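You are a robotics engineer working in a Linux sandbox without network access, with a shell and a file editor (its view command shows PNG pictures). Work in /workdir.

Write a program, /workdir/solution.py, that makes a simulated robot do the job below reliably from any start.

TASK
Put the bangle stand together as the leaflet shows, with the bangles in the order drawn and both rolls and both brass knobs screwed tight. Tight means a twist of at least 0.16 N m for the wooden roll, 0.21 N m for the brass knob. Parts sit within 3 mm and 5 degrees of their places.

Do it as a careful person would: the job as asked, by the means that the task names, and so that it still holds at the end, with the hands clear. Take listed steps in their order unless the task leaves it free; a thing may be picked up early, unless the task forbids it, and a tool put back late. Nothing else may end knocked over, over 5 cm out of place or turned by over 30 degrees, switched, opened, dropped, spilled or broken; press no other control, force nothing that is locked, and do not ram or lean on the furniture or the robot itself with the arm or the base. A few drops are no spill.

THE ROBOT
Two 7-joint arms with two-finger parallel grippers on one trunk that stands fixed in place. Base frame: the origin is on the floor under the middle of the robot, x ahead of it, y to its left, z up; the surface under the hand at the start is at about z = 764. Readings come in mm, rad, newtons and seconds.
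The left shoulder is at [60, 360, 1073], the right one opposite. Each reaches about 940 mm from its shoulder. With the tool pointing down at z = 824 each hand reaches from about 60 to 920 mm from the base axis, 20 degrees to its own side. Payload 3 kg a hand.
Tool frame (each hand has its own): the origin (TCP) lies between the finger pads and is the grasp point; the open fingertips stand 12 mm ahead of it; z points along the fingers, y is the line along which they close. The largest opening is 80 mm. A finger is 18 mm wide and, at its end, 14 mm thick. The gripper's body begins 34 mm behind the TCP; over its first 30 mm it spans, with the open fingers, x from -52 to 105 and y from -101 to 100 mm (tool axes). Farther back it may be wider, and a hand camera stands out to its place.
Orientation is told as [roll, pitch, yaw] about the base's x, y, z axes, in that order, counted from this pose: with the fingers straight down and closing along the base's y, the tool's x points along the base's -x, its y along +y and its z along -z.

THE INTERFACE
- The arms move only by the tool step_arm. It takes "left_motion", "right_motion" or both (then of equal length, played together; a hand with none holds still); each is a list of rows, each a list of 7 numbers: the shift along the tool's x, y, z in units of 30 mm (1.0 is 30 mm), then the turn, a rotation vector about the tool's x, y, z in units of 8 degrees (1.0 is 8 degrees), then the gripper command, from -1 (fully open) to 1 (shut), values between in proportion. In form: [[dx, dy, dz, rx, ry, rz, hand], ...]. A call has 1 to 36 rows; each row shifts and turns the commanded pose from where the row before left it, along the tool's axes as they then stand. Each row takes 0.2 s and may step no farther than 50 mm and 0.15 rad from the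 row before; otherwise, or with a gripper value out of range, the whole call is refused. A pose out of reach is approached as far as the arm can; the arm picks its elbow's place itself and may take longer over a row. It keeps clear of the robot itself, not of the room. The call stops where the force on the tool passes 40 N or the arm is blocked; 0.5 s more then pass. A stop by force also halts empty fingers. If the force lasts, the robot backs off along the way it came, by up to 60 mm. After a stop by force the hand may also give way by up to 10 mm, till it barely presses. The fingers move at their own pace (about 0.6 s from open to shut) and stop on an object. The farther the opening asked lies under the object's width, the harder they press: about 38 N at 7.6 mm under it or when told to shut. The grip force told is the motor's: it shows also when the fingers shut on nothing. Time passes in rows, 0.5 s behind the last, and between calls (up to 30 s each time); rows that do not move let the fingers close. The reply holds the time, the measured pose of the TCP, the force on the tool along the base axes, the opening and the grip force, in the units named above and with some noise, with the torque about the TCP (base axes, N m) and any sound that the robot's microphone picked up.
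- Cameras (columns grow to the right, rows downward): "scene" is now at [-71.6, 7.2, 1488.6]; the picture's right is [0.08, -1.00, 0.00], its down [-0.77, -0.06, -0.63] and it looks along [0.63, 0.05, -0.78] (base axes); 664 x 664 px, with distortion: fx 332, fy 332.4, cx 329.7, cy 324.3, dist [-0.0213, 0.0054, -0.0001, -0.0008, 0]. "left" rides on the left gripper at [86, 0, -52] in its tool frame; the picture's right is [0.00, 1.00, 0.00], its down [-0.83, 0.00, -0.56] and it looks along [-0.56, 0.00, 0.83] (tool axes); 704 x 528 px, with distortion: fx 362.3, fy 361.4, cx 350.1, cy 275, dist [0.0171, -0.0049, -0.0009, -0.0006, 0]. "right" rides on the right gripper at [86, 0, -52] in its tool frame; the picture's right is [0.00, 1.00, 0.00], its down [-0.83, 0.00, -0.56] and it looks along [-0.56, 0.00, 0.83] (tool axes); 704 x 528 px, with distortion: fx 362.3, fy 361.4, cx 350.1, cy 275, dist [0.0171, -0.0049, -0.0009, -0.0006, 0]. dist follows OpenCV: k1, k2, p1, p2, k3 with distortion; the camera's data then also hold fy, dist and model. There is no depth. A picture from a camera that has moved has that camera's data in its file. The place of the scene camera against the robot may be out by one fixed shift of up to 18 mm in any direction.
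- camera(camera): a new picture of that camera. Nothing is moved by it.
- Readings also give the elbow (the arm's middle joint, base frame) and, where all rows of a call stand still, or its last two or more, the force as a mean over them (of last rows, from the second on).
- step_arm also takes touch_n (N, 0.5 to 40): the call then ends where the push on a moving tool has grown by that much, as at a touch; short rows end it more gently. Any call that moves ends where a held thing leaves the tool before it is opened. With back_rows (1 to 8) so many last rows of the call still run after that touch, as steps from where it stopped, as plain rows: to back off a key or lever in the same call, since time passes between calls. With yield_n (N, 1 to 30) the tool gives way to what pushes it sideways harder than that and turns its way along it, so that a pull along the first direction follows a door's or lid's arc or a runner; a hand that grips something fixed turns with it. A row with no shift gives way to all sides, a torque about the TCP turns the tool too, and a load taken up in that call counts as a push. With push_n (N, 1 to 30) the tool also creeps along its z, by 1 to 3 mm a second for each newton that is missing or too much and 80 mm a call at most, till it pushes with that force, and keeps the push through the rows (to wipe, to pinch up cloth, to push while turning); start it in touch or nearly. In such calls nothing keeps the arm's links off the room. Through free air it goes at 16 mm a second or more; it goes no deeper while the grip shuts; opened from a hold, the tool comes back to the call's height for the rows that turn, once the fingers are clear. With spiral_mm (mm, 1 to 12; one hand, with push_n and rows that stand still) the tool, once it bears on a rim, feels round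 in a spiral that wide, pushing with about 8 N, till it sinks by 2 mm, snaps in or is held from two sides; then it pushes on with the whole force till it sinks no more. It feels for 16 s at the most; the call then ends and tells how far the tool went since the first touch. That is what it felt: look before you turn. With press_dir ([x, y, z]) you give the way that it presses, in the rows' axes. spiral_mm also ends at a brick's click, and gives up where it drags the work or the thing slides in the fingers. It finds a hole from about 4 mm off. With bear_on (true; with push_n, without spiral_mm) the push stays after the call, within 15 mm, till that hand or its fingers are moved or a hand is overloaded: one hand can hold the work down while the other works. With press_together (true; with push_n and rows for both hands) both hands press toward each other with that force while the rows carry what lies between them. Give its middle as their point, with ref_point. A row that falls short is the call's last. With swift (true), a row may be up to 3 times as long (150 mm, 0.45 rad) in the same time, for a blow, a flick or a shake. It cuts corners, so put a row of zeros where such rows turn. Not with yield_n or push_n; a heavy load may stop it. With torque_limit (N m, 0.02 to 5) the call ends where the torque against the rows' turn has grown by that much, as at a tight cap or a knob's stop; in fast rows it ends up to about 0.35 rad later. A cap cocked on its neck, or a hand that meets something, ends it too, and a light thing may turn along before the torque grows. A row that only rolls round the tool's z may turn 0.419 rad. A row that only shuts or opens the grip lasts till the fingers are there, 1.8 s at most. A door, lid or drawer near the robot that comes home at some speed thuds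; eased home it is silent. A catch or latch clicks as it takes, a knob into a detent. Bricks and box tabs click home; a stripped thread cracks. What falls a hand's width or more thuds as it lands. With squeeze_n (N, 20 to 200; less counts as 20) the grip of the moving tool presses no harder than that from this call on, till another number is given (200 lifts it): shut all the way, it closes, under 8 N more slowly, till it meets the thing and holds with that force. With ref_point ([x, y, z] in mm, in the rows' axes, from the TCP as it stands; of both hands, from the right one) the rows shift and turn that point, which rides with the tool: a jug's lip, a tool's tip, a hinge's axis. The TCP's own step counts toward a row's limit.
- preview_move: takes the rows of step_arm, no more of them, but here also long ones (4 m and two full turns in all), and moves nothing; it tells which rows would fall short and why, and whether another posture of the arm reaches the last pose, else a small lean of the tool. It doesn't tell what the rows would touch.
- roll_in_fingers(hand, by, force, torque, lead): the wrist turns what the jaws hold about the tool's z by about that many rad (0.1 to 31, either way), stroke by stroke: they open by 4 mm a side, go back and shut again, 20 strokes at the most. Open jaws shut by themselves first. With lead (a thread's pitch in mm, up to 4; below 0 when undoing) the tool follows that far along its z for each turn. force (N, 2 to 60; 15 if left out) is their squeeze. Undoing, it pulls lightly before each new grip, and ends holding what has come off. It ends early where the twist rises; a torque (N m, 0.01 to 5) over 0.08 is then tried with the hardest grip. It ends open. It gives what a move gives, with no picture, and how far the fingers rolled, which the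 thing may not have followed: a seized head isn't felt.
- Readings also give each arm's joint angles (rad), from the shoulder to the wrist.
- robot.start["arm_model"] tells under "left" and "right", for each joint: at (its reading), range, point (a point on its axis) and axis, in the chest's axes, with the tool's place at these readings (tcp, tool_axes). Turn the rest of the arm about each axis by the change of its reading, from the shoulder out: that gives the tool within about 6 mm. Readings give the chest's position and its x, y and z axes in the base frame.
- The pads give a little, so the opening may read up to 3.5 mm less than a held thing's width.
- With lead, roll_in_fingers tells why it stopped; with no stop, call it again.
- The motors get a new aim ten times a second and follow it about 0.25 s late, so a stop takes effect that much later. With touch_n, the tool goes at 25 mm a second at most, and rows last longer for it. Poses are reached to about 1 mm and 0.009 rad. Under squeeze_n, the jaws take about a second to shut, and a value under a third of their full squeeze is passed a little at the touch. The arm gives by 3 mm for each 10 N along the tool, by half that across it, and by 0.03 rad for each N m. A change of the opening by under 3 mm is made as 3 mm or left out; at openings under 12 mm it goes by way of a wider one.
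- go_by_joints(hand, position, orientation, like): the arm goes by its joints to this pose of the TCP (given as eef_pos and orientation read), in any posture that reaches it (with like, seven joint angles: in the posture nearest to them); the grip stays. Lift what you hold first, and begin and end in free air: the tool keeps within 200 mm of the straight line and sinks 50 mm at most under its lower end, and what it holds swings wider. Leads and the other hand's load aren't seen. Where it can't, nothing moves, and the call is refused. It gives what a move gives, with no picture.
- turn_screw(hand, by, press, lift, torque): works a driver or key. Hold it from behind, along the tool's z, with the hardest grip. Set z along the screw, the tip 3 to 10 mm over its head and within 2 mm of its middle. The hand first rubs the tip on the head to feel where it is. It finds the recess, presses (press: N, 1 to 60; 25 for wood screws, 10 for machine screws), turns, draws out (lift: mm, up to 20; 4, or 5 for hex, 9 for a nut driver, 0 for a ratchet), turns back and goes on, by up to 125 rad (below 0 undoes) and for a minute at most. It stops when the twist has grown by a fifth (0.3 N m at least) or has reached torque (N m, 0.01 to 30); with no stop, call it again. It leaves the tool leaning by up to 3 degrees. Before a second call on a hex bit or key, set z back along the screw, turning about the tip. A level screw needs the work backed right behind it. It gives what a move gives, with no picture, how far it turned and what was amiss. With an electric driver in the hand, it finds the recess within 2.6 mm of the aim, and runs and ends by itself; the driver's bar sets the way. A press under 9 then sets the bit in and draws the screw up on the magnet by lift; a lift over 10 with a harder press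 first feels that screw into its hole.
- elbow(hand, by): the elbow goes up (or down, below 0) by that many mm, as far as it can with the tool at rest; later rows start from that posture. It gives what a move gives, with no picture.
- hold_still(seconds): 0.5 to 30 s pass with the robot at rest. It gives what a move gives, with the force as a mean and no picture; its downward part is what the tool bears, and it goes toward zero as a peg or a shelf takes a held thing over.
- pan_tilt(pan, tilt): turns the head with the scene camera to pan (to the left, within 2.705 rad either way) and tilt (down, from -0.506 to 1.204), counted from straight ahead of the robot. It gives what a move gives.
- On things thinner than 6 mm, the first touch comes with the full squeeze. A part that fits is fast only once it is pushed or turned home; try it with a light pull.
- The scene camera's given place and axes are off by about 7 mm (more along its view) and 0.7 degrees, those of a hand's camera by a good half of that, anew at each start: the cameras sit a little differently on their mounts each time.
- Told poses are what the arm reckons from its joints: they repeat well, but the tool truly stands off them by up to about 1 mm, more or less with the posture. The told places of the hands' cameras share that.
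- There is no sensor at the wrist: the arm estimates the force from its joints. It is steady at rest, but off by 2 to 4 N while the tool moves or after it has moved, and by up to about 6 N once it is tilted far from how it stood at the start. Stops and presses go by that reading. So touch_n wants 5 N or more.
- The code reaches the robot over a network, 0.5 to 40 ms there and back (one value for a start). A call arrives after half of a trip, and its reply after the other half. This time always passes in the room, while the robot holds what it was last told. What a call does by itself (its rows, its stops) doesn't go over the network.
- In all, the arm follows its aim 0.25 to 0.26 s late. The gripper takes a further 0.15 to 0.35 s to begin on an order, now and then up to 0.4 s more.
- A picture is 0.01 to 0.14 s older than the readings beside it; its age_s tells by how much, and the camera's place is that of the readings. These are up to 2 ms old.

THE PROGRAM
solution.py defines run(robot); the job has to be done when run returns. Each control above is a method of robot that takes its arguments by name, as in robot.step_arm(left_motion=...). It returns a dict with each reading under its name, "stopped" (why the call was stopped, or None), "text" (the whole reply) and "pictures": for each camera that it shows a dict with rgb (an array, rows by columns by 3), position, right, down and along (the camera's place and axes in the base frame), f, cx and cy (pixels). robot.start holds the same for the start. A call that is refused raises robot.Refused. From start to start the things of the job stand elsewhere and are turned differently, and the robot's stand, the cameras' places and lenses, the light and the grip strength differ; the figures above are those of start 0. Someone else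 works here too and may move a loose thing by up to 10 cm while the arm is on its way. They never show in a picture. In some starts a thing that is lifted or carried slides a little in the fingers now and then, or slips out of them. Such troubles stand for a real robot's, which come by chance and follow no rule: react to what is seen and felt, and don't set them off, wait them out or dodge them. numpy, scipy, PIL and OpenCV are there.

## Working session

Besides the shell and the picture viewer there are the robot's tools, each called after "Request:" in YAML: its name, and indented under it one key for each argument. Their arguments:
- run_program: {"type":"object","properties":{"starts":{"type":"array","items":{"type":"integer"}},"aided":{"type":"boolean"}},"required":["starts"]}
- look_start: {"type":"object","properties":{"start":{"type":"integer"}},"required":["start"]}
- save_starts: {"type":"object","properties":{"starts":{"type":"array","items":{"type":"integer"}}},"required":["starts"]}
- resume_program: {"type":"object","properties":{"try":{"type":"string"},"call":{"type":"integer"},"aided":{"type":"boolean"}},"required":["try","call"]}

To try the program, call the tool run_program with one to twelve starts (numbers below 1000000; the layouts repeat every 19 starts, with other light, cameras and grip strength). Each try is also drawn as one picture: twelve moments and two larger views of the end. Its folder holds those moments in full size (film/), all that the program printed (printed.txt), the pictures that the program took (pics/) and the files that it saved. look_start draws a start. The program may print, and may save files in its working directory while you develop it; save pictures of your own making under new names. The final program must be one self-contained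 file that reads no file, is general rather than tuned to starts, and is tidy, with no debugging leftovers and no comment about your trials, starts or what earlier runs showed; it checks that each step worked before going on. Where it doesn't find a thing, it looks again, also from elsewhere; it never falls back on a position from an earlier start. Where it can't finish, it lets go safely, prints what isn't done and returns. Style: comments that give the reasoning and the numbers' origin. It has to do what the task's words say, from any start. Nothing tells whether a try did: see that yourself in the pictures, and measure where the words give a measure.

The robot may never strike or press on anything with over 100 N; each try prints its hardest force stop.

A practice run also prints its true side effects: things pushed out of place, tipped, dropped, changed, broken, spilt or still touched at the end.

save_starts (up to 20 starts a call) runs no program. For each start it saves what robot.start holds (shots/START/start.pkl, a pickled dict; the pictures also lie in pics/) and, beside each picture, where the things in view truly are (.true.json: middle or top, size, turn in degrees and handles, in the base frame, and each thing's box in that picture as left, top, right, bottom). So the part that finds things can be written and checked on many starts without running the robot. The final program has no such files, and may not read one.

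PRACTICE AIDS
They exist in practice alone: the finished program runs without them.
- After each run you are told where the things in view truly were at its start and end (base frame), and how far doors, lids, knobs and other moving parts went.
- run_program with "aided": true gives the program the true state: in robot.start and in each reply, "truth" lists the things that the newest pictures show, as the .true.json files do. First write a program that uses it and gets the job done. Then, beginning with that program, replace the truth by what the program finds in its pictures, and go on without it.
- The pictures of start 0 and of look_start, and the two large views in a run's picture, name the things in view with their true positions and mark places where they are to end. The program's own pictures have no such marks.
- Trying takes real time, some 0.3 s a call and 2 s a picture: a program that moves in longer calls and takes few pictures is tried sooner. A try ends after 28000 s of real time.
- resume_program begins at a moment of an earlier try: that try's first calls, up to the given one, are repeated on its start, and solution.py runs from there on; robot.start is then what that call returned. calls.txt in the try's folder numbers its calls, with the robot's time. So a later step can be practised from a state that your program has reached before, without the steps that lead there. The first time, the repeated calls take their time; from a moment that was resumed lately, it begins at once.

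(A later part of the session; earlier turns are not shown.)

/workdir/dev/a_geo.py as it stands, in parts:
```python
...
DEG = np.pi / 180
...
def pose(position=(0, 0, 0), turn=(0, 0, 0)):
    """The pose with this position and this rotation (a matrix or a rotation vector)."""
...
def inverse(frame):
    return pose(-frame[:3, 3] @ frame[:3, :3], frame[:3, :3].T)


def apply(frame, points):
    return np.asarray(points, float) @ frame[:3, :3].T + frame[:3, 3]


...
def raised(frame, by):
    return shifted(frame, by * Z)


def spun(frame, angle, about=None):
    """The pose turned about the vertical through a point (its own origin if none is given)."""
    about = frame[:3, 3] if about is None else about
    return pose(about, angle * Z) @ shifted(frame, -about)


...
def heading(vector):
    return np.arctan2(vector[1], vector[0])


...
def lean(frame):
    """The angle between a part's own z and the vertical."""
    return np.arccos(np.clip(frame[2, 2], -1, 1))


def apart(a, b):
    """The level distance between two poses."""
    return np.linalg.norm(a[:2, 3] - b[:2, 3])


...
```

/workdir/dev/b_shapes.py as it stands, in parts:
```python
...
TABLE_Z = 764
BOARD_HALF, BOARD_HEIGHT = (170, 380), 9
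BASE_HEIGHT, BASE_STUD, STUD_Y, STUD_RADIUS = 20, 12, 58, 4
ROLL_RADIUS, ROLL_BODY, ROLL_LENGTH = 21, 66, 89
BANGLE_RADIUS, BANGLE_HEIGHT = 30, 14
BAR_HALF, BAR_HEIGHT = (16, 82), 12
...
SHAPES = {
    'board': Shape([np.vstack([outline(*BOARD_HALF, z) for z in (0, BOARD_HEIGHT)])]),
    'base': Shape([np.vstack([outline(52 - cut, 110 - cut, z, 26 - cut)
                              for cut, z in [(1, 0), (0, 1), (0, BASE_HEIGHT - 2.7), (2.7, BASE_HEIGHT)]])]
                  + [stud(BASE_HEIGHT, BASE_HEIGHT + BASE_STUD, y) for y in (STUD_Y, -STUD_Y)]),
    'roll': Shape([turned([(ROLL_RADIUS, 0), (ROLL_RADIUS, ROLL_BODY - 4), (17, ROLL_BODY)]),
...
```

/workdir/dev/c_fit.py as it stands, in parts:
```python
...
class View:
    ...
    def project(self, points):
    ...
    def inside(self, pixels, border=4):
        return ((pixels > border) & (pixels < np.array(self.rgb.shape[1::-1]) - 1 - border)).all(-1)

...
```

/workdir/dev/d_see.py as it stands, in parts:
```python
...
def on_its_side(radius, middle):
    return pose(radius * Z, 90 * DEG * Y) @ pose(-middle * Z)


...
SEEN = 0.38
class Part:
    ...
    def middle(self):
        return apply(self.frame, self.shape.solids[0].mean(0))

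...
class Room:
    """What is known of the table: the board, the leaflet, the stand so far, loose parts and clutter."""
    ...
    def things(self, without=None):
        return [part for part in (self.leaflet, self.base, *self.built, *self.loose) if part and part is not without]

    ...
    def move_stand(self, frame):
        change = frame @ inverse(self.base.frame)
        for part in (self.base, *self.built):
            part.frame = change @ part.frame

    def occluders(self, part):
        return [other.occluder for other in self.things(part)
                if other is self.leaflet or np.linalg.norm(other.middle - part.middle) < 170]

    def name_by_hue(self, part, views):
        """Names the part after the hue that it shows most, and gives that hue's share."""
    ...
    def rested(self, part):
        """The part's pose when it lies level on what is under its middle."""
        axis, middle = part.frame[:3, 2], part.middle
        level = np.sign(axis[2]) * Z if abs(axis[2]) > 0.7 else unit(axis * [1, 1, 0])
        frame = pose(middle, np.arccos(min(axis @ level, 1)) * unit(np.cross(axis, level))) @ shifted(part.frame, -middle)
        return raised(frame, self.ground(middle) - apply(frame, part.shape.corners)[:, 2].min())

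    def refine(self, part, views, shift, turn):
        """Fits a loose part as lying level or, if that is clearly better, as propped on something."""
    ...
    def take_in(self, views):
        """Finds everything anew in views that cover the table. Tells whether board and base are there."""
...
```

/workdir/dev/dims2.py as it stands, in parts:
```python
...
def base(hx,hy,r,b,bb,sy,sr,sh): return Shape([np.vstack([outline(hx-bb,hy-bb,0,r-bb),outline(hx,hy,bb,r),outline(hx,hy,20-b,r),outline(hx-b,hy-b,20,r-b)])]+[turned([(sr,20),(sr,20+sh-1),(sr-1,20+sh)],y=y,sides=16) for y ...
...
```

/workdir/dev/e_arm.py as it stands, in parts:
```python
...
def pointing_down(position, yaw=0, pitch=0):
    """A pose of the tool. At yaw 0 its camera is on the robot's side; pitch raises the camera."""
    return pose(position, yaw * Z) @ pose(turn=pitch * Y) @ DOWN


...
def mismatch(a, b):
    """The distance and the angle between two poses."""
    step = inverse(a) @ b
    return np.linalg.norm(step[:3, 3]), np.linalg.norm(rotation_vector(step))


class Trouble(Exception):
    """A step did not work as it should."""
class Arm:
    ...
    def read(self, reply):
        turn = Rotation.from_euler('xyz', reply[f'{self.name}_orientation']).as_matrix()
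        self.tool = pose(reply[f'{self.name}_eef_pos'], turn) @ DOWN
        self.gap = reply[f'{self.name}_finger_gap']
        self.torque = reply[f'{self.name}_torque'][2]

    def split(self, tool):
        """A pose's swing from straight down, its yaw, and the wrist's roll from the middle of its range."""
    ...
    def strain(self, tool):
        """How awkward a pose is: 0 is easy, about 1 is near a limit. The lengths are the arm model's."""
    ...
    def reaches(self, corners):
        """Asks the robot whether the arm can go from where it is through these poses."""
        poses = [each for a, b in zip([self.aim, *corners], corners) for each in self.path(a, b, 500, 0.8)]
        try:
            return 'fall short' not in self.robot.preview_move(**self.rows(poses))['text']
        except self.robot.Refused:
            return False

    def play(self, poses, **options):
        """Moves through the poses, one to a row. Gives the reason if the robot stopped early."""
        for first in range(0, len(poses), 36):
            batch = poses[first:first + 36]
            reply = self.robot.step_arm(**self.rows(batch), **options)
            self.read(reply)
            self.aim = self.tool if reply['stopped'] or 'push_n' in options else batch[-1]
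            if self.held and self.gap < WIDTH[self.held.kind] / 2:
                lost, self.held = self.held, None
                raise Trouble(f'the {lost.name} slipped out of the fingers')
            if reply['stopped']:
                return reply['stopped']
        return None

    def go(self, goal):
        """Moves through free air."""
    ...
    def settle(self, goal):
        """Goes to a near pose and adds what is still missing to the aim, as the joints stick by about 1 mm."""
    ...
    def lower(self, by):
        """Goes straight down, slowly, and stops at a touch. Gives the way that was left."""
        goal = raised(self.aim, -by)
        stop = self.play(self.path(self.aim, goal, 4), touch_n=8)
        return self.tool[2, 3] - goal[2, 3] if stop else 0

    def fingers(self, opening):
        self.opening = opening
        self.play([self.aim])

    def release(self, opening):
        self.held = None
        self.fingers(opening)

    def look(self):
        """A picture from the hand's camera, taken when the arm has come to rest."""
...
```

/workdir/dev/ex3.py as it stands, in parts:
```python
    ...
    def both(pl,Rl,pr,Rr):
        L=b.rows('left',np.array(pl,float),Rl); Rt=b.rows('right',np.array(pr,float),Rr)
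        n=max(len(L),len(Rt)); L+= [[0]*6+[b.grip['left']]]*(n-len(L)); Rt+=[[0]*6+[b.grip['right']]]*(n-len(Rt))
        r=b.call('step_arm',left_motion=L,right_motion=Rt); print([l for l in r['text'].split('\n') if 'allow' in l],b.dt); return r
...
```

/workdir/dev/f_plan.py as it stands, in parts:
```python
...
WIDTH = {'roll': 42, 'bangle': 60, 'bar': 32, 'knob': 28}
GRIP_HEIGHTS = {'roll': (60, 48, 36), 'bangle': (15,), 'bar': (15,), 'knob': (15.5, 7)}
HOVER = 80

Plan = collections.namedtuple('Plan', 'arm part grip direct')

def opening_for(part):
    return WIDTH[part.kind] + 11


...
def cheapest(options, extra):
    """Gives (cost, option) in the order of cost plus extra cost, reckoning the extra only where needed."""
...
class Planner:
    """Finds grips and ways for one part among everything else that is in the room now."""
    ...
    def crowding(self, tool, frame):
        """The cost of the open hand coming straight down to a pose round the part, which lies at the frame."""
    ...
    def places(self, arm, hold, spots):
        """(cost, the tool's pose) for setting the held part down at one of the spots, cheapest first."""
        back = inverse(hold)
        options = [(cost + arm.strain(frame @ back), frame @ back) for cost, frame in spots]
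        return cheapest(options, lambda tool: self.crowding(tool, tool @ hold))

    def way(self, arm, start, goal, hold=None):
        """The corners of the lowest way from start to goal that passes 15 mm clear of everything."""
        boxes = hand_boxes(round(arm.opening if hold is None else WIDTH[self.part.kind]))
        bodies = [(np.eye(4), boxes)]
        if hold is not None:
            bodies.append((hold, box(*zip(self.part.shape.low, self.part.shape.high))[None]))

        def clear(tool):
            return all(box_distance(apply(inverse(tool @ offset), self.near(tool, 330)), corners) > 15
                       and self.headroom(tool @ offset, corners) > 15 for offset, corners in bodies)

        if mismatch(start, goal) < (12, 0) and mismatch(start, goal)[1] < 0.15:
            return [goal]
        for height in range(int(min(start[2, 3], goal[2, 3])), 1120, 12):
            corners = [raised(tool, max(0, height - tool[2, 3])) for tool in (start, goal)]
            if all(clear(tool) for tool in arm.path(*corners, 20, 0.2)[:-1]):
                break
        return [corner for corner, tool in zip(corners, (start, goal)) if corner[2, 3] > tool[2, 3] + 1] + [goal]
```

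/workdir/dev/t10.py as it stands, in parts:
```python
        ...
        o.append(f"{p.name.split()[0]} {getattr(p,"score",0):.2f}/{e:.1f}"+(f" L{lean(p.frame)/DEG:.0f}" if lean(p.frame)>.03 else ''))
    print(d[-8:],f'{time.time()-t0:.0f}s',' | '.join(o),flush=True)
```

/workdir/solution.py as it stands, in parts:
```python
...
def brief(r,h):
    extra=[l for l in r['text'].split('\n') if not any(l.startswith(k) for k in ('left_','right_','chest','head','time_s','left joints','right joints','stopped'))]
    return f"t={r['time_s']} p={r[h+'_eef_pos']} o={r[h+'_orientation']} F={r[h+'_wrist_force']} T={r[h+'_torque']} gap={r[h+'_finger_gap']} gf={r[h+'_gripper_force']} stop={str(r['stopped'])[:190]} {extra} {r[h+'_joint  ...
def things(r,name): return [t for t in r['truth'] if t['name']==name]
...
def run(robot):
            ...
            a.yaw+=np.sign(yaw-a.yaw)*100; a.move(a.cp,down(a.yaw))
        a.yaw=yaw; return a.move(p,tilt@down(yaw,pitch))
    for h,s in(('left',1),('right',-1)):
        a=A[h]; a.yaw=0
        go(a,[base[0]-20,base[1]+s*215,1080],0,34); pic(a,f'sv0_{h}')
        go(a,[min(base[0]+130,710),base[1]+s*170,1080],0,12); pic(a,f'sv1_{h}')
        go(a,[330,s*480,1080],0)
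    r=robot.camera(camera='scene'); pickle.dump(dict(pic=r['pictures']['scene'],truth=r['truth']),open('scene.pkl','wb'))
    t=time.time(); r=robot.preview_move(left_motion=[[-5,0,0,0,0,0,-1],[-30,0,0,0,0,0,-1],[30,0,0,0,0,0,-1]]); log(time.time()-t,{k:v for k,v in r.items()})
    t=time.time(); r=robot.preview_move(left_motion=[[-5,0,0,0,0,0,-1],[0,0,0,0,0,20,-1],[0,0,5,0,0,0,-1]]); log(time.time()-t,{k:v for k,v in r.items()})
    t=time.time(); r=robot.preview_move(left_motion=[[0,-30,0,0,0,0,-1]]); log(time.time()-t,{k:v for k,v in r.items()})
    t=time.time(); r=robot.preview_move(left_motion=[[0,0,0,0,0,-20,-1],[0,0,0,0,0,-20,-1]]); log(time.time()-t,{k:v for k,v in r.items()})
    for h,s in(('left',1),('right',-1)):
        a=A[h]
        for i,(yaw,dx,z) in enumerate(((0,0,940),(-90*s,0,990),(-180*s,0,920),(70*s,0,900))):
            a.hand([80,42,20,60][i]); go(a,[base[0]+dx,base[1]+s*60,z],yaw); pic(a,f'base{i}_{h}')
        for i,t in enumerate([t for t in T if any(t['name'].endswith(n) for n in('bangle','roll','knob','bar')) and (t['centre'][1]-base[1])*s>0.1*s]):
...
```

```bash
cd /workdir/dev; python3 - <<'E'
s=open('e_arm.py').read()
s=s.replace('''        self.torque = reply''','''        self.squeeze = reply[f'{self.name}_gripper_force']
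        self.torque = reply''')
s=s.replace("if self.held and self.gap < WIDTH[self.held.kind] / 2:","if self.held and not self.holds(self.held):")
s=s.replace('''    def release(self, opening):
        self.held = None
        self.fingers(opening)
''','''    def holds(self, part):
        return self.squeeze > 4 and -4.5 < self.gap - WIDTH[part.kind] < 3

    def grip(self, part):
        """Closes the fingers; tells whether they have the part. Bangles are held just under their width,
        from where the fingers let go of them without a jerk."""
        self.fingers(WIDTH['bangle'] - 2 if part.kind == 'bangle' else 0)
        if not self.holds(part):
            self.play([self.aim] * 3)
        return self.holds(part)

    def release(self, part):
        self.held = None
        self.fingers(opening_for(part))

    def rolled(self, angle, step):
        """Poses that roll the tool about its own z: clockwise, seen from behind, for an angle above 0."""
        return [self.aim @ pose(turn=each * Z) for each in np.linspace(0, angle, int(abs(angle) / step) + 2)[1:]]
''')
open('e_arm.py','w').write(s)
s=open('f_plan.py').read()
s=s.replace("'arm part grip direct'","'arm part tool stance'")
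s=s.replace('''        back = inverse(hold)
        options = [(cost + arm.strain(frame @ back), frame @ back) for cost, frame in spots]
        return cheapest(options, lambda tool: self.crowding(tool, tool @ hold))
''','''        # A round part is the same at any spin, so its frame is spun to have y along the closing line.
        level = 0 if self.part.kind == 'bar' else heading(hold[1, :3]) - np.pi / 2
        backs = [inverse(hold @ pose(turn=(level + half) * Z)) for half in (0, np.pi * (self.part.kind != 'bar'))]
        tools = [(cost, frame @ back) for cost, frame in spots for back in backs[:1 + (lean(frame) > 1)]]
        options = [(cost + max(arm.strain(tool), arm.strain(raised(tool, HOVER))), tool)
                   for cost, tool in tools if tool[2, 2] < -0.4]
        return cheapest(options, lambda tool: self.crowding(tool, tool @ hold))
''')
s=s.replace("if mismatch(start, goal) < (12, 0) and mismatch(start, goal)[1] < 0.15:","if np.less(mismatch(start, goal), (12, 0.15)).all():")
open('f_plan.py','w').write(s)
E
cat > g_job.py <<'E'


# ---------------------------------------------------------------- the job

Step = collections.namedtuple('Step', 'name where seat')


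def steps_of_leaflet():
    """The leaflet's steps, with each part's seat in the base's frame."""
    sides = {'left': STUD_Y, 'right': -STUD_Y}
    bangles = [('red', 'blue'), ('yellow', 'white'), ('green', 'purple')]
    layers = [(('roll', 'roll'), BASE_HEIGHT)] + [
        ([f'{colour} bangle' for colour in pair], BASE_HEIGHT + layer * BANGLE_HEIGHT) for layer, pair in enumerate(bangles)]
    steps = [Step(name, side, pose((0, sides[side], z))) for names, z in layers for name, side in zip(names, sides)]
    return (steps + [Step('bar', 'top', pose((BASE_HEIGHT + ROLL_BODY) * Z))]
            + [Step('knob', side, pose((0, y, BASE_HEIGHT + ROLL_BODY + BAR_HEIGHT))) for side, y in sides.items()])


UPRIGHT, LYING = np.eye(4), on_its_side(0, 0)
# The twists that the task asks for (N m), and what is added for the error of the arm's torque reading.
TIGHT, TWIST_DOUBT = {'roll': 0.16, 'knob': 0.21}, 0.1
# A stroke runs between these rolls of the wrist, which keep 0.65 rad from the last joint's ends.
STROKE = 2.2
# A part drops onto its stud until the threads meet, four turns of 1.25 mm before it is home.
THREAD_ANGLE, THREAD_PITCH = 8 * np.pi, 1.25


class Job:
    def __init__(self, robot):
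        self.robot, self.room = robot, Room()
        self.arms = [Arm(robot, 'left'), Arm(robot, 'right')]
        self.surveys = 0
        # The part that is on the stand but not yet checked or tight, and how far it has been screwed.
        self.pending, self.screwed = None, 0

    # ------------------------------------------------------------ moving and looking

    def travel(self, arm, goal):
        self.make_room_for(arm)
        for corner in Planner(self.room, arm.held).way(arm, arm.aim, goal, arm.hold if arm.held else None):
            arm.go(corner)

    def park(self, arm):
        if mismatch(arm.tool, arm.rest)[0] > 20:
            corners = [arm.rest]
            if self.room.board:
                corners = Planner(self.room).way(arm, arm.aim, arm.rest)
            for corner in corners:
                arm.go(corner)

    def make_room_for(self, arm):
        self.park(self.arms[self.arms[0] is arm])

    def survey(self):
        """Each hand looks down on its half of the table and ahead to the back, from other places each time."""
        x, y = self.room.board.middle[:2] if self.room.board else (640, -20)
        dx, dy = [(0, 0), (-60, 50), (30, -70)][self.surveys % 3]
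        self.surveys += 1
        views = []
        for arm in self.arms:
            self.park(arm)
        for arm in self.arms:
            arm.fingers(80)
            for ahead, aside, pitch in ((x - 55, 215, 34), (min(x + 95, 700), 170, 12)):
                arm.go(pointing_down((min(ahead + dx, 710), y + arm.side * (aside + dy), 1080), 0, pitch * DEG))
                views.append(arm.look())
            arm.go(arm.rest)
        if not self.room.take_in(views):
            raise Trouble('the base is not in sight')

    def inspect(self, arm, part):
        """Looks at a loose part and its neighbours from just above."""
        view, name = arm.look(), part.name
        score = self.room.refine(part, [view], 4, 5)
        if score < (0.6 if part.kind == 'bar' else 0.45) or self.room.name_by_hue(part, [view]) < 0.25 or part.name != name:
            raise Trouble(f'the {name} is not where it was')
        for other in self.room.loose:
            if other is not part and np.linalg.norm(other.middle - part.middle) < 120:
                before = other.frame
                if not view.inside(view.project(other.cloud)).all() or self.room.refine(other, [view], 3, 3) < 0.5:
                    other.frame = before

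    def see_held(self, arm, view):
        """Finds how the part lies in the fingers, which leave it free to slide and to swing about their line."""
        for error in ((2.5, 0.4, 2.5, 0.7, 4, 0.7), (8, 0.5, 8, 1, 14, 1)):
            frame, score = fit(arm.held.shape, view.tool @ arm.hold, [view], error, view.tool)
            if score > 0.45:
                arm.hold = inverse(view.tool) @ frame
                return True
        return False

    def see_stand(self, arm, view, about=None):
        """Finds the stand anew; it may have been turned clockwise about a stud that was screwed on."""
        room = self.room
        held = [(arm.held.shape, view.tool @ arm.hold, 1.5)] if arm.held else []
        level = pose([*room.base.frame[:2, 3], TABLE_Z + BOARD_HEIGHT], (heading(room.base.frame[:3, 1]) - np.pi / 2) * Z)
        best = None, 0
        for angle in [0] if about is None else np.arange(0, -150, -8) * DEG:
            change = spun(level, angle, about) @ inverse(room.base.frame)
            others = [(part.shape, change @ part.frame, 1) for part in room.built] + held
            result = fit(room.base.shape, change @ room.base.frame, [view], (4, 4, 0.7, 0.15, 0.15, 3), others=others)
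            best = max(best, result, key=lambda each: each[1])
            if best[1] > 0.45 and angle < -10 * DEG:
                break
        if best[1] < SEEN:
            raise Trouble('the stand is not where it was')
        room.move_stand(best[0])
        if sum(part.kind == 'roll' and part is not self.pending for part in room.built) == 2:
            # The rolls are what further parts go on, and nearer to them than the base is.
            others = [part.occluder for part in room.built if part.kind != 'roll'] + held
            frame, score = fit(SHAPES['rolls'], best[0], [view], (1, 1, 0.5, 0.1, 0.1, 0.5), others=others)
            if score > SEEN:
                room.move_stand(frame)

    # ------------------------------------------------------------ fetching a part

    def over_seat(self, arm, part, hold, step):
        """The spin at which the part best goes on its seat, and the cost of that for the arm."""
        seat, back = self.room.base.frame @ step.seat, inverse(hold)

        def cost(spin):
            tool = raised(seat @ pose(turn=spin * Z), self.clear_height(step)) @ back
            if part.kind in TIGHT:
                return arm.strain(arm.upright(tool[:3, 3], 0)) + abs(arm.split(tool)[2] - STROKE) / 10
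            return arm.strain(tool) + abs(arm.split(tool)[2]) / 20

        return min((cost(spin), spin) for spin in np.arange(0, 360, 180 if part.kind == 'bar' else 5) * DEG)[::-1]

    @staticmethod
    def clear_height(step):
        """How far over its seat a part is 18 mm clear of the stud that it goes on."""
        return BASE_HEIGHT + (BASE_STUD if step.name == 'roll' else ROLL_LENGTH) - step.seat[2, 3] + 18

    def plan_direct(self, part, step):
        seat = raised(self.room.base.frame @ step.seat, self.clear_height(step))
        onward = {arm: 2 * arm.strain(arm.upright(seat[:3, 3] + GRIP_HEIGHTS[part.kind][0] * Z, 0)) for arm in self.arms}
        picks = Planner(self.room, part).picks(self.arms, lambda arm, _, fitting: onward[arm] if fitting else np.inf)
        for _, (arm, tool) in itertools.islice(picks, 8):
            hold = inverse(tool) @ part.frame
            spin, cost = self.over_seat(arm, part, hold, step)
            self.make_room_for(arm)
            hover = raised(tool, HOVER)
            if cost < np.inf and arm.reaches([hover, tool, hover, seat @ pose(turn=spin * Z) @ inverse(hold)]):
                return Plan(arm, part, tool, None)
        return None

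    def plan_move(self, part, step, stance):
        """A grip with which the part can be set down at a free spot, upright or lying."""
        planner, axis = Planner(self.room, part), part.frame[:3, 2]

        def tilt_after(_, tool, __):
            angle = np.arccos(np.clip(-tool[:3, 2] @ axis, -1, 1)) - lean(stance)
            return abs(angle) / 2 if abs(angle) < 62 * DEG else np.inf

        spots, previews = None, 0
        for _, (arm, tool) in itertools.islice(planner.picks(self.arms, tilt_after), 25):
            spots = spots or planner.spots(self.arms, self.room.base.frame @ step.seat, stance)
            places = [place for _, place in itertools.islice(planner.places(arm, inverse(tool) @ part.frame, spots), 2)]
            if places and previews < 10:
                self.make_room_for(arm)
                previews += 1
                there = [raised(tool, HOVER), tool, raised(tool, HOVER)]
                if arm.reaches(there) and any(arm.reaches(there + [raised(place, HOVER), place]) for place in places):
                    return Plan(arm, part, tool, stance)
        return None

    def plans(self, step):
        """Ways to get on with a step, the shortest first (None where there is no such way)."""
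        seat = (self.room.base.frame @ step.seat)[:3, 3]
        parts = sorted((part for part in self.room.loose if part.name == step.name),
                       key=lambda part: (part.middle - seat) @ self.room.base.frame[:3, 1] * -np.sign(step.seat[1, 3]))
        if not parts:
            raise Trouble(f'no {step.name} is in sight')
        for part in parts:
            yield self.plan_direct(part, step)
            yield self.plan_move(part, step, UPRIGHT)
            if lean(part.frame) > 1:
                yield self.plan_move(part, step, LYING)
        # No finger fits beside the part: its neighbours have to go first.
        for other in sorted(self.room.loose, key=lambda other: np.linalg.norm(other.middle - parts[0].middle))[1:4]:
            yield self.plan_move(other, step, LYING if 1 < lean(other.frame) < 2 else UPRIGHT)

    def fetch(self, step):
        """Gets the step's part straight into a hand that reaches its seat, by way of free spots if need be."""
        inspected = None
        for _ in range(14):
            plan = next(filter(None, self.plans(step)), None)
            if not plan:
                raise Trouble(f'no grip fits the {step.name}')
            arm, part, hover = plan.arm, plan.part, raised(plan.tool, HOVER)
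            known = part is inspected and apart(arm.tool, hover) < 40
            if arm.opening != opening_for(part):
                arm.fingers(opening_for(part))
            self.travel(arm, hover)
            if not known:
                self.inspect(arm, part)
                inspected = part
                continue
            self.take(arm, part, plan.tool)
            if plan.stance is None:
                return arm
            self.set_down(arm, step, plan.stance)
            inspected = None
        raise Trouble(f'the {step.name} does not get nearer to its seat')

    def take(self, arm, part, tool):
        left = arm.lower(HOVER)
        if 0 < left < 3:
            arm.go(raised(arm.tool, 1.5))
        if left >= 3 or not arm.grip(part):
            arm.release(part)
            arm.go(raised(tool, HOVER))
            raise Trouble(f'the fingers did not get the {part.name}')
        self.room.loose.remove(part)
        arm.held, arm.hold = part, inverse(tool) @ part.frame
        arm.go(raised(tool, 35))

    def set_down(self, arm, step, stance):
        """Sets the held part down at a free spot."""
        part = arm.held
        self.see_held(arm, arm.look())
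        planner = Planner(self.room, part)
        spots = planner.spots(self.arms, self.room.base.frame @ step.seat, stance)
        places = (tool for _, tool in itertools.islice(planner.places(arm, arm.hold, spots), 12))
        tool = next((tool for tool in places if arm.reaches([raised(tool, HOVER), tool])), None)
        if tool is None:
            raise Trouble(f'there is no place to set the {part.name} down')
        before = arm.hold
        self.travel(arm, raised(tool, 30))
        if self.see_held(arm, arm.look()) and mismatch(before, arm.hold)[1] < 25 * DEG:
            tool = tool @ before @ inverse(arm.hold)
            arm.go(raised(tool, 30))
        left = arm.lower(34)
        if left > 10:
            arm.go(raised(tool, 40))
            raise Trouble(f'something is in the way of the {part.name}')
        part.frame = arm.tool @ arm.hold
        part.frame = self.room.rested(part)
        arm.release(part)
        self.room.loose.append(part)
        arm.go(raised(arm.tool, HOVER))

    # ------------------------------------------------------------ fitting a part

    def line_up(self, arm, step):
        """Brings the held part straight over its seat, by what one picture shows of both.

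        Gives the pose that the tool would have with the part on its seat.
        """
        part, height = arm.held, self.clear_height(step)
        spin = pose(turn=self.over_seat(arm, part, arm.hold, step)[0] * Z)

        def seated():
            return self.room.base.frame @ step.seat @ spin @ inverse(arm.hold)

        self.travel(arm, raised(seated(), height))
        for _ in range(4):
            view = arm.look()
            if not self.see_held(arm, view):
                raise Trouble(f'the {part.name} cannot be made out in the fingers')
            tcp = inverse(arm.hold)[:3, 3] - GRIP_HEIGHTS[part.kind][0] * Z
            if arm.hold[2, 2] > -np.cos(10 * DEG) or np.hypot(*tcp[:2]) > (20 if part.kind == 'bar' else 6) or not -2.5 < tcp[2] < 8:
                raise Trouble(f'the {part.name} has slid in the fingers')
            self.see_stand(arm, view)
            if np.less(mismatch(arm.tool, raised(seated(), height)), (3, 0.04)).all():
                return seated()
            self.travel(arm, raised(seated(), height))
        raise Trouble(f'the {part.name} does not come into line')

    def come_down(self, arm, step, depth):
        """Lines the held part up and lowers it until it touches, or to a depth under its stud's tip.

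        Gives how far it is then over its seat, and the tool's pose for the seat.
        """
        seated, tip = self.line_up(arm, step), self.clear_height(step) - 18
        arm.settle(raised(seated, tip + 4))
        arm.lower(4 + depth)
        return arm.tool[2, 3] - seated[2, 3], seated

    def let_go_on_stand(self, arm, step, height=0):
        part = arm.held
        arm.release(part)
        part.frame = raised(self.room.base.frame @ step.seat, height)
        self.room.built.append(part)
        self.pending = part

    def put_on(self, step):
        """Fetches the step's part and leaves it on the stand."""
        arm = self.fetch(step)
        part, tip = arm.held, self.clear_height(step) - 18
        for attempt in range(4):
            if part.kind == 'bangle':
                # The palm would meet the stud, so the bangle falls the last 2 to 4 cm, guided by the roll.
                depth = 29 + GRIP_HEIGHTS['bangle'][0]
                height, seated = self.come_down(arm, step, depth)
                if height < tip - depth + 3:
                    arm.settle(raised(seated, tip - depth))
                    return self.let_go_on_stand(arm, step)
            elif part.kind == 'bar':
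                height, seated = self.come_down(arm, step, tip + 3)
                if height < 2:
                    return self.let_go_on_stand(arm, step)
            else:
                height, seated = self.come_down(arm, step, tip)
                arm.play([arm.aim] * 4, push_n=10)
                if arm.tool[2, 3] - seated[2, 3] > tip - 3.5 and attempt:
                    arm.play([arm.aim] * 4, push_n=10, spiral_mm=3)
                height = arm.tool[2, 3] - seated[2, 3]
                if height <= tip - 3.5:
                    return self.start_thread(arm, step, height)
            arm.go(raised(arm.tool, tip + 18 - height))
        raise Trouble(f'the {part.name} does not go onto its stud')

    def start_thread(self, arm, step, height):
        """Makes the first stroke in the grip that brought the part, about the part's own axis."""
        axis, start = (arm.tool @ arm.hold)[:3, 3], arm.split(arm.tool)[2]
        part, arm.held = arm.held, None
        arm.play([spun(arm.aim, -angle, axis) for angle in np.arange(0.135, start + STROKE, 0.135)], push_n=10)
        self.screwed = start - arm.split(arm.tool)[2]
        arm.held = part
        self.let_go_on_stand(arm, step, height)

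    def see_on_stand(self, arm, step):
        """Looks at the pending part. Gives its pose in its seat's frame."""
        part, view = self.pending, arm.look()
        about = part.frame[:3, 3] if part.kind in TIGHT else None
        self.see_stand(arm, view, about)
        seat = self.room.base.frame @ step.seat
        guess = raised(seat, np.clip(part.frame[2, 3] - seat[2, 3], 0, 6))
        error = (2, 2, 2, 2.5, 2.5, 0.5) if part.kind == 'bangle' else (1, 1, 2, 0.7, 0.7, 0.5)
        frame, score = fit(part.shape, guess, [view], error, others=self.room.occluders(part))
        if score < SEEN or self.room.name_by_hue(Part(part.kind, frame), [view]) < 0.2:
            self.room.built.remove(part)
            self.pending = None
            raise Trouble(f'the {part.name} is not on its seat')
        part.frame = frame
        return inverse(seat) @ frame

    def arm_for(self, place):
        """The arm that is at a place already, or else the one that reaches it more easily."""
        return min(self.arms, key=lambda arm: arm.strain(arm.upright(place, 0)) - (apart(arm.tool, pose(place)) < 30))

    def tighten(self, step):
        """Screws the pending part home, stroke by stroke.

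        The hand presses the stand onto the board, where friction holds it up to about 0.5 N m.
        Beyond that the whole stand turns along, so the thread cannot be stripped.
        """
        part = self.pending
        grip_height = GRIP_HEIGHTS[part.kind][0] + 0.5
        arm = self.arm_for(part.frame[:3, 3] + grip_height * Z)
        if apart(arm.tool, part.frame) > 8:
            arm.fingers(opening_for(part))
            self.travel(arm, arm.upright(part.frame[:3, 3] + (grip_height + 50) * Z, STROKE))
        twist = 0
        for _ in range(24):
            roll = arm.split(arm.tool)[2]
            arm.go(arm.upright([*arm.tool[:2, 3], max(arm.tool[2, 3], part.frame[2, 3] + grip_height + 10)], roll))
            slow = self.screwed > THREAD_ANGLE - 1.5
            if twist < TIGHT[part.kind] + TWIST_DOUBT and roll < (-1 if slow else STROKE - 0.3):
                arm.play(arm.rolled(roll - STROKE, 0.41))
            place = self.see_on_stand(arm, step)
            if twist >= TIGHT[part.kind] + TWIST_DOUBT:
                if place[2, 3] > 2.5:
                    raise Trouble(f'the {part.name} is stuck above its seat')
                print(f'The {step.where} {part.name} took a twist of {twist:.2f} N m.')
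                return
            roll = arm.split(arm.tool)[2]
            arm.settle(arm.upright([*part.frame[:2, 3], part.frame[2, 3] - min(place[2, 3], 0) + grip_height], roll))
            if not arm.grip(part):
                arm.release(part)
                raise Trouble(f'the fingers did not get the {part.name} on its stud')
            angle = 1.0 if slow else min(roll + STROKE, THREAD_ANGLE - 1.2 - self.screwed)
            stop = arm.play(arm.rolled(angle, 0.06 if slow else 0.41), push_n=15, torque_limit=0.3)
            twist = 0
            if stop or slow:
                arm.play(arm.rolled(0.06, 0.03) + [arm.rolled(0.06, 1)[-1]] * 4, push_n=18)
                twist = arm.torque
            self.screwed += roll - arm.split(arm.tool)[2]
            arm.release(part)
            if stop or slow:
                # The torque reading drifts as the arm moves, so its zero is taken in the same pose.
                arm.play([arm.aim] * 4)
                twist -= arm.torque
        raise Trouble(f'the {part.name} does not get tight')

    def check(self, step):
        """Makes sure that the pending bangle or bar lies on its seat."""
        part = self.pending
        above = (self.room.base.frame @ step.seat)[:3, 3] + (self.clear_height(step) + 5) * Z
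        arm = self.arm_for(above)
        if apart(arm.tool, pose(above)) < 25:
            arm.go(pose([*arm.tool[:2, 3], above[2]], arm.tool[:3, :3]))
        else:
            self.travel(arm, arm.upright(above, 0))
        place = self.see_on_stand(arm, step)
        if np.linalg.norm(place[:3, 3]) > 2.5 or lean(place) > 4 * DEG:
            print(f'The {part.name} sits {np.linalg.norm(place[:3, 3]):.1f} mm off.')

    # ------------------------------------------------------------ the whole

    def do(self, step):
        if not self.pending:
            self.put_on(step)
        if self.pending.kind in TIGHT:
            self.tighten(step)
        else:
            self.check(step)
        self.pending.frame = self.room.base.frame @ step.seat
        self.pending = None

    def empty_hands(self, step):
        for arm in self.arms:
            if arm.held:
                upright = (arm.tool @ arm.hold)[2, 2] > 0.7 or arm.held.kind in ('bangle', 'bar')
                self.set_down(arm, step, UPRIGHT if upright else LYING)
            elif arm.opening < 20:
                arm.fingers(80)

    def run(self):
        steps, failures, fresh = steps_of_leaflet(), 0, False
        for arm in self.arms:
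            arm.go(raised(arm.aim, max(0, 1080 - arm.aim[2, 3])))
        while steps and failures < 7:
            try:
                if not fresh:
                    self.empty_hands(steps[0])
                    self.survey()
                    fresh = True
                self.do(steps[0])
                steps, failures = steps[1:], 0
            except Trouble as trouble:
                print(f'Trying again, as {trouble}.')
                failures, fresh = failures + 1, False
        for arm in self.arms:
            self.park(arm)
        if steps:
            print('Not done:', ', '.join(f'{step.where} {step.name}' for step in steps))


def run(robot):
    Job(robot).run()
E
cat > z_dev.py <<'E'


# ---- development hooks
import os, pickle, re, time, traceback, builtins
LOG=open('log.txt','w'); STATE=dict(truth=[],t=0,n=0,calls=0,t0=time.time())
def log(*a): builtins.print(f"[{STATE['calls']} {STATE['t']:.0f}]",*a,file=LOG,flush=True)
def print(*a): builtins.print(*a); log('PRINT',*a)
def r1(v,n=1): return np.round(np.array(v,float),n).tolist()
def truth_of(name,near):
    ts=[t for t in STATE['truth'] or [] if t['name'].endswith(name)]
    return min(ts,key=lambda t:np.linalg.norm(np.subtract(t['centre'],near))) if ts else None
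def vs(name,shape,frame):
    c=apply(frame,shape.middle); t=truth_of(name,c)
    return f"{name}@{r1(c)} lean{lean(frame)/DEG:.1f}"+(f" err{r1(c-t['centre'])} tilt{t['tilt']} yaw{t['yaw']}" if t else '')
def tool_s(arm,T=None):
    T=arm.tool if T is None else T; sw,yaw,roll=arm.split(T); return f"{arm.name[0]}{r1(T[:3,3])} sw{r1(sw[:2]/DEG,0)} roll{roll:.2f}"
class Spy:
    def __init__(s,r): s.r=r; s.start=r.start; s.Refused=r.Refused
    def __getattr__(s,k):
        def f(**kw):
            t0=time.time(); rep=getattr(s.r,k)(**kw); STATE['calls']+=1
            if rep.get('truth') is not None: STATE['truth']=rep['truth']
            STATE['t']=rep.get('time_s',STATE['t'])
            if k=='preview_move':
                if 'fall short' in rep['text']: log('  preview',rep['text'][:170])
            elif k=='step_arm':
                h='left' if 'left_motion' in kw else 'right'; o={a:b for a,b in kw.items() if 'motion' not in a}; rows=np.array(kw[h+'_motion'])
                extra=[l[:160] for l in rep['text'].split('\n') if not any(l.startswith(x) for x in ('left_','right_','chest','head','time_s','left joints','right joints','stopped'))]
                log('   .',h[0],len(rows),f"{time.time()-t0:.0f}s",o or '',rep[h+'_eef_pos'],'F',rep[h+'_wrist_force'],'Tz',rep[h+'_torque'][2],'g',rep[h+'_finger_gap'],rep[h+'_gripper_force'],'q',r1(rep[h+'_joint angles']),(rep['stopped'] or '')[:150],extra or '')
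            return rep
        return f
def wrap(cls,name,before=None,after=None):
    f=getattr(cls,name)
    def g(*a,**k):
        if before: before(*a,**k)
        r=f(*a,**k)
        if after: after(r,*a,**k)
        return r
    setattr(cls,name,g)
_fit=fit
def fit(shape,guess,views,error,*a,**k):
    r=_fit(shape,guess,views,error,*a,**k)
    if len(views)==1 and not STATE.get('quiet'):
        n=[n for n,s in SHAPES.items() if s is shape]
        if n: log(f"    fit {r[1]:.2f} moved{r1(apply(r[0],shape.middle)-apply(guess,shape.middle))} {mismatch(guess,r[0])[1]/DEG:.1f}deg",vs(n[0],shape,r[0]) if n[0]!='rolls' else 'rolls',f"hd{heading(r[0][:3,1])/DEG-90:.1f}" if n[0] in('base','rolls','bar') else '')
    return r
def saved(v,arm):
    STATE['n']+=1; log('  look',STATE['n'],tool_s(arm)); j=STATE['job']; r=j.room
    pickle.dump(dict(hand=v.hand,pic=v.lens,camera=v.camera,tool=v.tool,gap=v.gap,truth=STATE['truth'],held=arm.held and (arm.held.kind,arm.hold),hue=r.board_hue,clutter=np.float32(r.clutter),
        board=r.board and r.board.frame,leaflet=r.leaflet and r.leaflet.frame,base=r.base and r.base.frame,built=[(p.kind,p.name,p.frame) for p in r.built],loose=[(p.kind,p.name,p.frame) for p in r.loose]),open(f"v{STATE['n']:03}.pkl",'wb'))
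wrap(Arm,'look',after=saved)
def took(ok,room,views):
    STATE['quiet']=False; log('SURVEY',ok,f"real {time.time()-STATE['t0']:.0f}",' | '.join(f"{p.name} {getattr(p,'score',0):.2f} {r1(p.middle,0)} L{lean(p.frame)/DEG:.0f}" for p in room.things()))
wrap(Room,'take_in',before=lambda *a:STATE.update(quiet=True),after=took)
wrap(Job,'do',before=lambda j,s:log('STEP',s.name,s.where,f"real {time.time()-STATE['t0']:.0f}"),after=lambda r,j,s:log('DONE',' | '.join(vs(p.name,p.shape,p.frame) for p in (j.room.base,j.room.built[-1]))))
wrap(Job,'plan_direct',after=lambda r,j,p,s:log(' direct',p.name,r1(p.middle,0),r and tool_s(r.arm,r.tool)))
wrap(Job,'plan_move',after=lambda r,j,p,s,st:log(' move',p.name,r1(p.middle,0),'upright' if st is UPRIGHT else 'lying',r and tool_s(r.arm,r.tool)))
wrap(Job,'set_down',after=lambda r,j,a,*_:log(' SETDOWN',tool_s(a),vs(j.room.loose[-1].name,j.room.loose[-1].shape,j.room.loose[-1].frame)))
wrap(Job,'see_held',after=lambda r,j,a,v:log('  held',r,'tcp',r1(inverse(a.hold)[:3,3]),f"tilt{180-lean(a.hold)/DEG:.1f}"))
wrap(Job,'come_down',after=lambda r,j,a,*_:log(' CAMEDOWN',f"{r[0]:.1f}",'xy',r1((a.tool-r[1])[:2,3]),vs(a.held.name,a.held.shape,a.tool@a.hold)))
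wrap(Job,'see_on_stand',after=lambda r,j,a,s:log(' ONSTAND',s.name,r1(r[:3,3]),f"lean{lean(r)/DEG:.1f} screwed{j.screwed:.2f}"))
def run(robot):
    j=STATE['job']=Job(Spy(robot))
    try: j.run()
    except Exception: log(traceback.format_exc()); raise
    log('END',f"real {time.time()-STATE['t0']:.0f}")
E
cat > build.sh <<'E'
#!/bin/sh
cd /workdir/dev
cat a_geo.py b_shapes.py c_fit.py d_see.py e_arm.py f_plan.py g_job.py "$@" > ../solution.py
python3 -m py_compile ../solution.py && python3 -m pyflakes ../solution.py 2>/dev/null; rm -rf ../__pycache__
E
chmod +x build.sh; ./build.sh; wc ../solution.py
```

```text
 1447  8911 72251 ../solution.py
```

```bash
cd /workdir/dev; cat build.sh; wc -l *.py
```

```text
#!/bin/sh
cd /workdir/dev
cat a_geo.py b_shapes.py c_fit.py d_see.py e_arm.py f_plan.py g_job.py "$@" > ../solution.py
python3 -m py_compile ../solution.py && python3 -m pyflakes ../solution.py 2>/dev/null; rm -rf ../__pycache__
   171 a_geo.py
    67 b_shapes.py
   211 c_fit.py
    29 cal1.py
    29 cal2.py
     7 cam.py
   212 d_see.py
    32 dims.py
    27 dims2.py
   177 e_arm.py
    18 ex1.py
    29 ex2.py
    15 ex3.py
    27 ex4.py
    74 ex5.py
    51 ex6.py
    36 ex7.py
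    34 ex8.py
   167 f_plan.py
   442 g_job.py
    17 lay.py
    61 lib0.py
    51 lib1.py
    15 mont.py
    38 off.py
    13 sq.py
    11 t1.py
    11 t10.py
    12 t11.py
    10 t12.py
    20 t13.py
     8 t2.py
    18 t3.py
    24 t4.py
    12 t5.py
    22 t6.py
    20 t7.py
    26 t8.py
    11 t9.py
    66 z_dev.py
  2321 total
```

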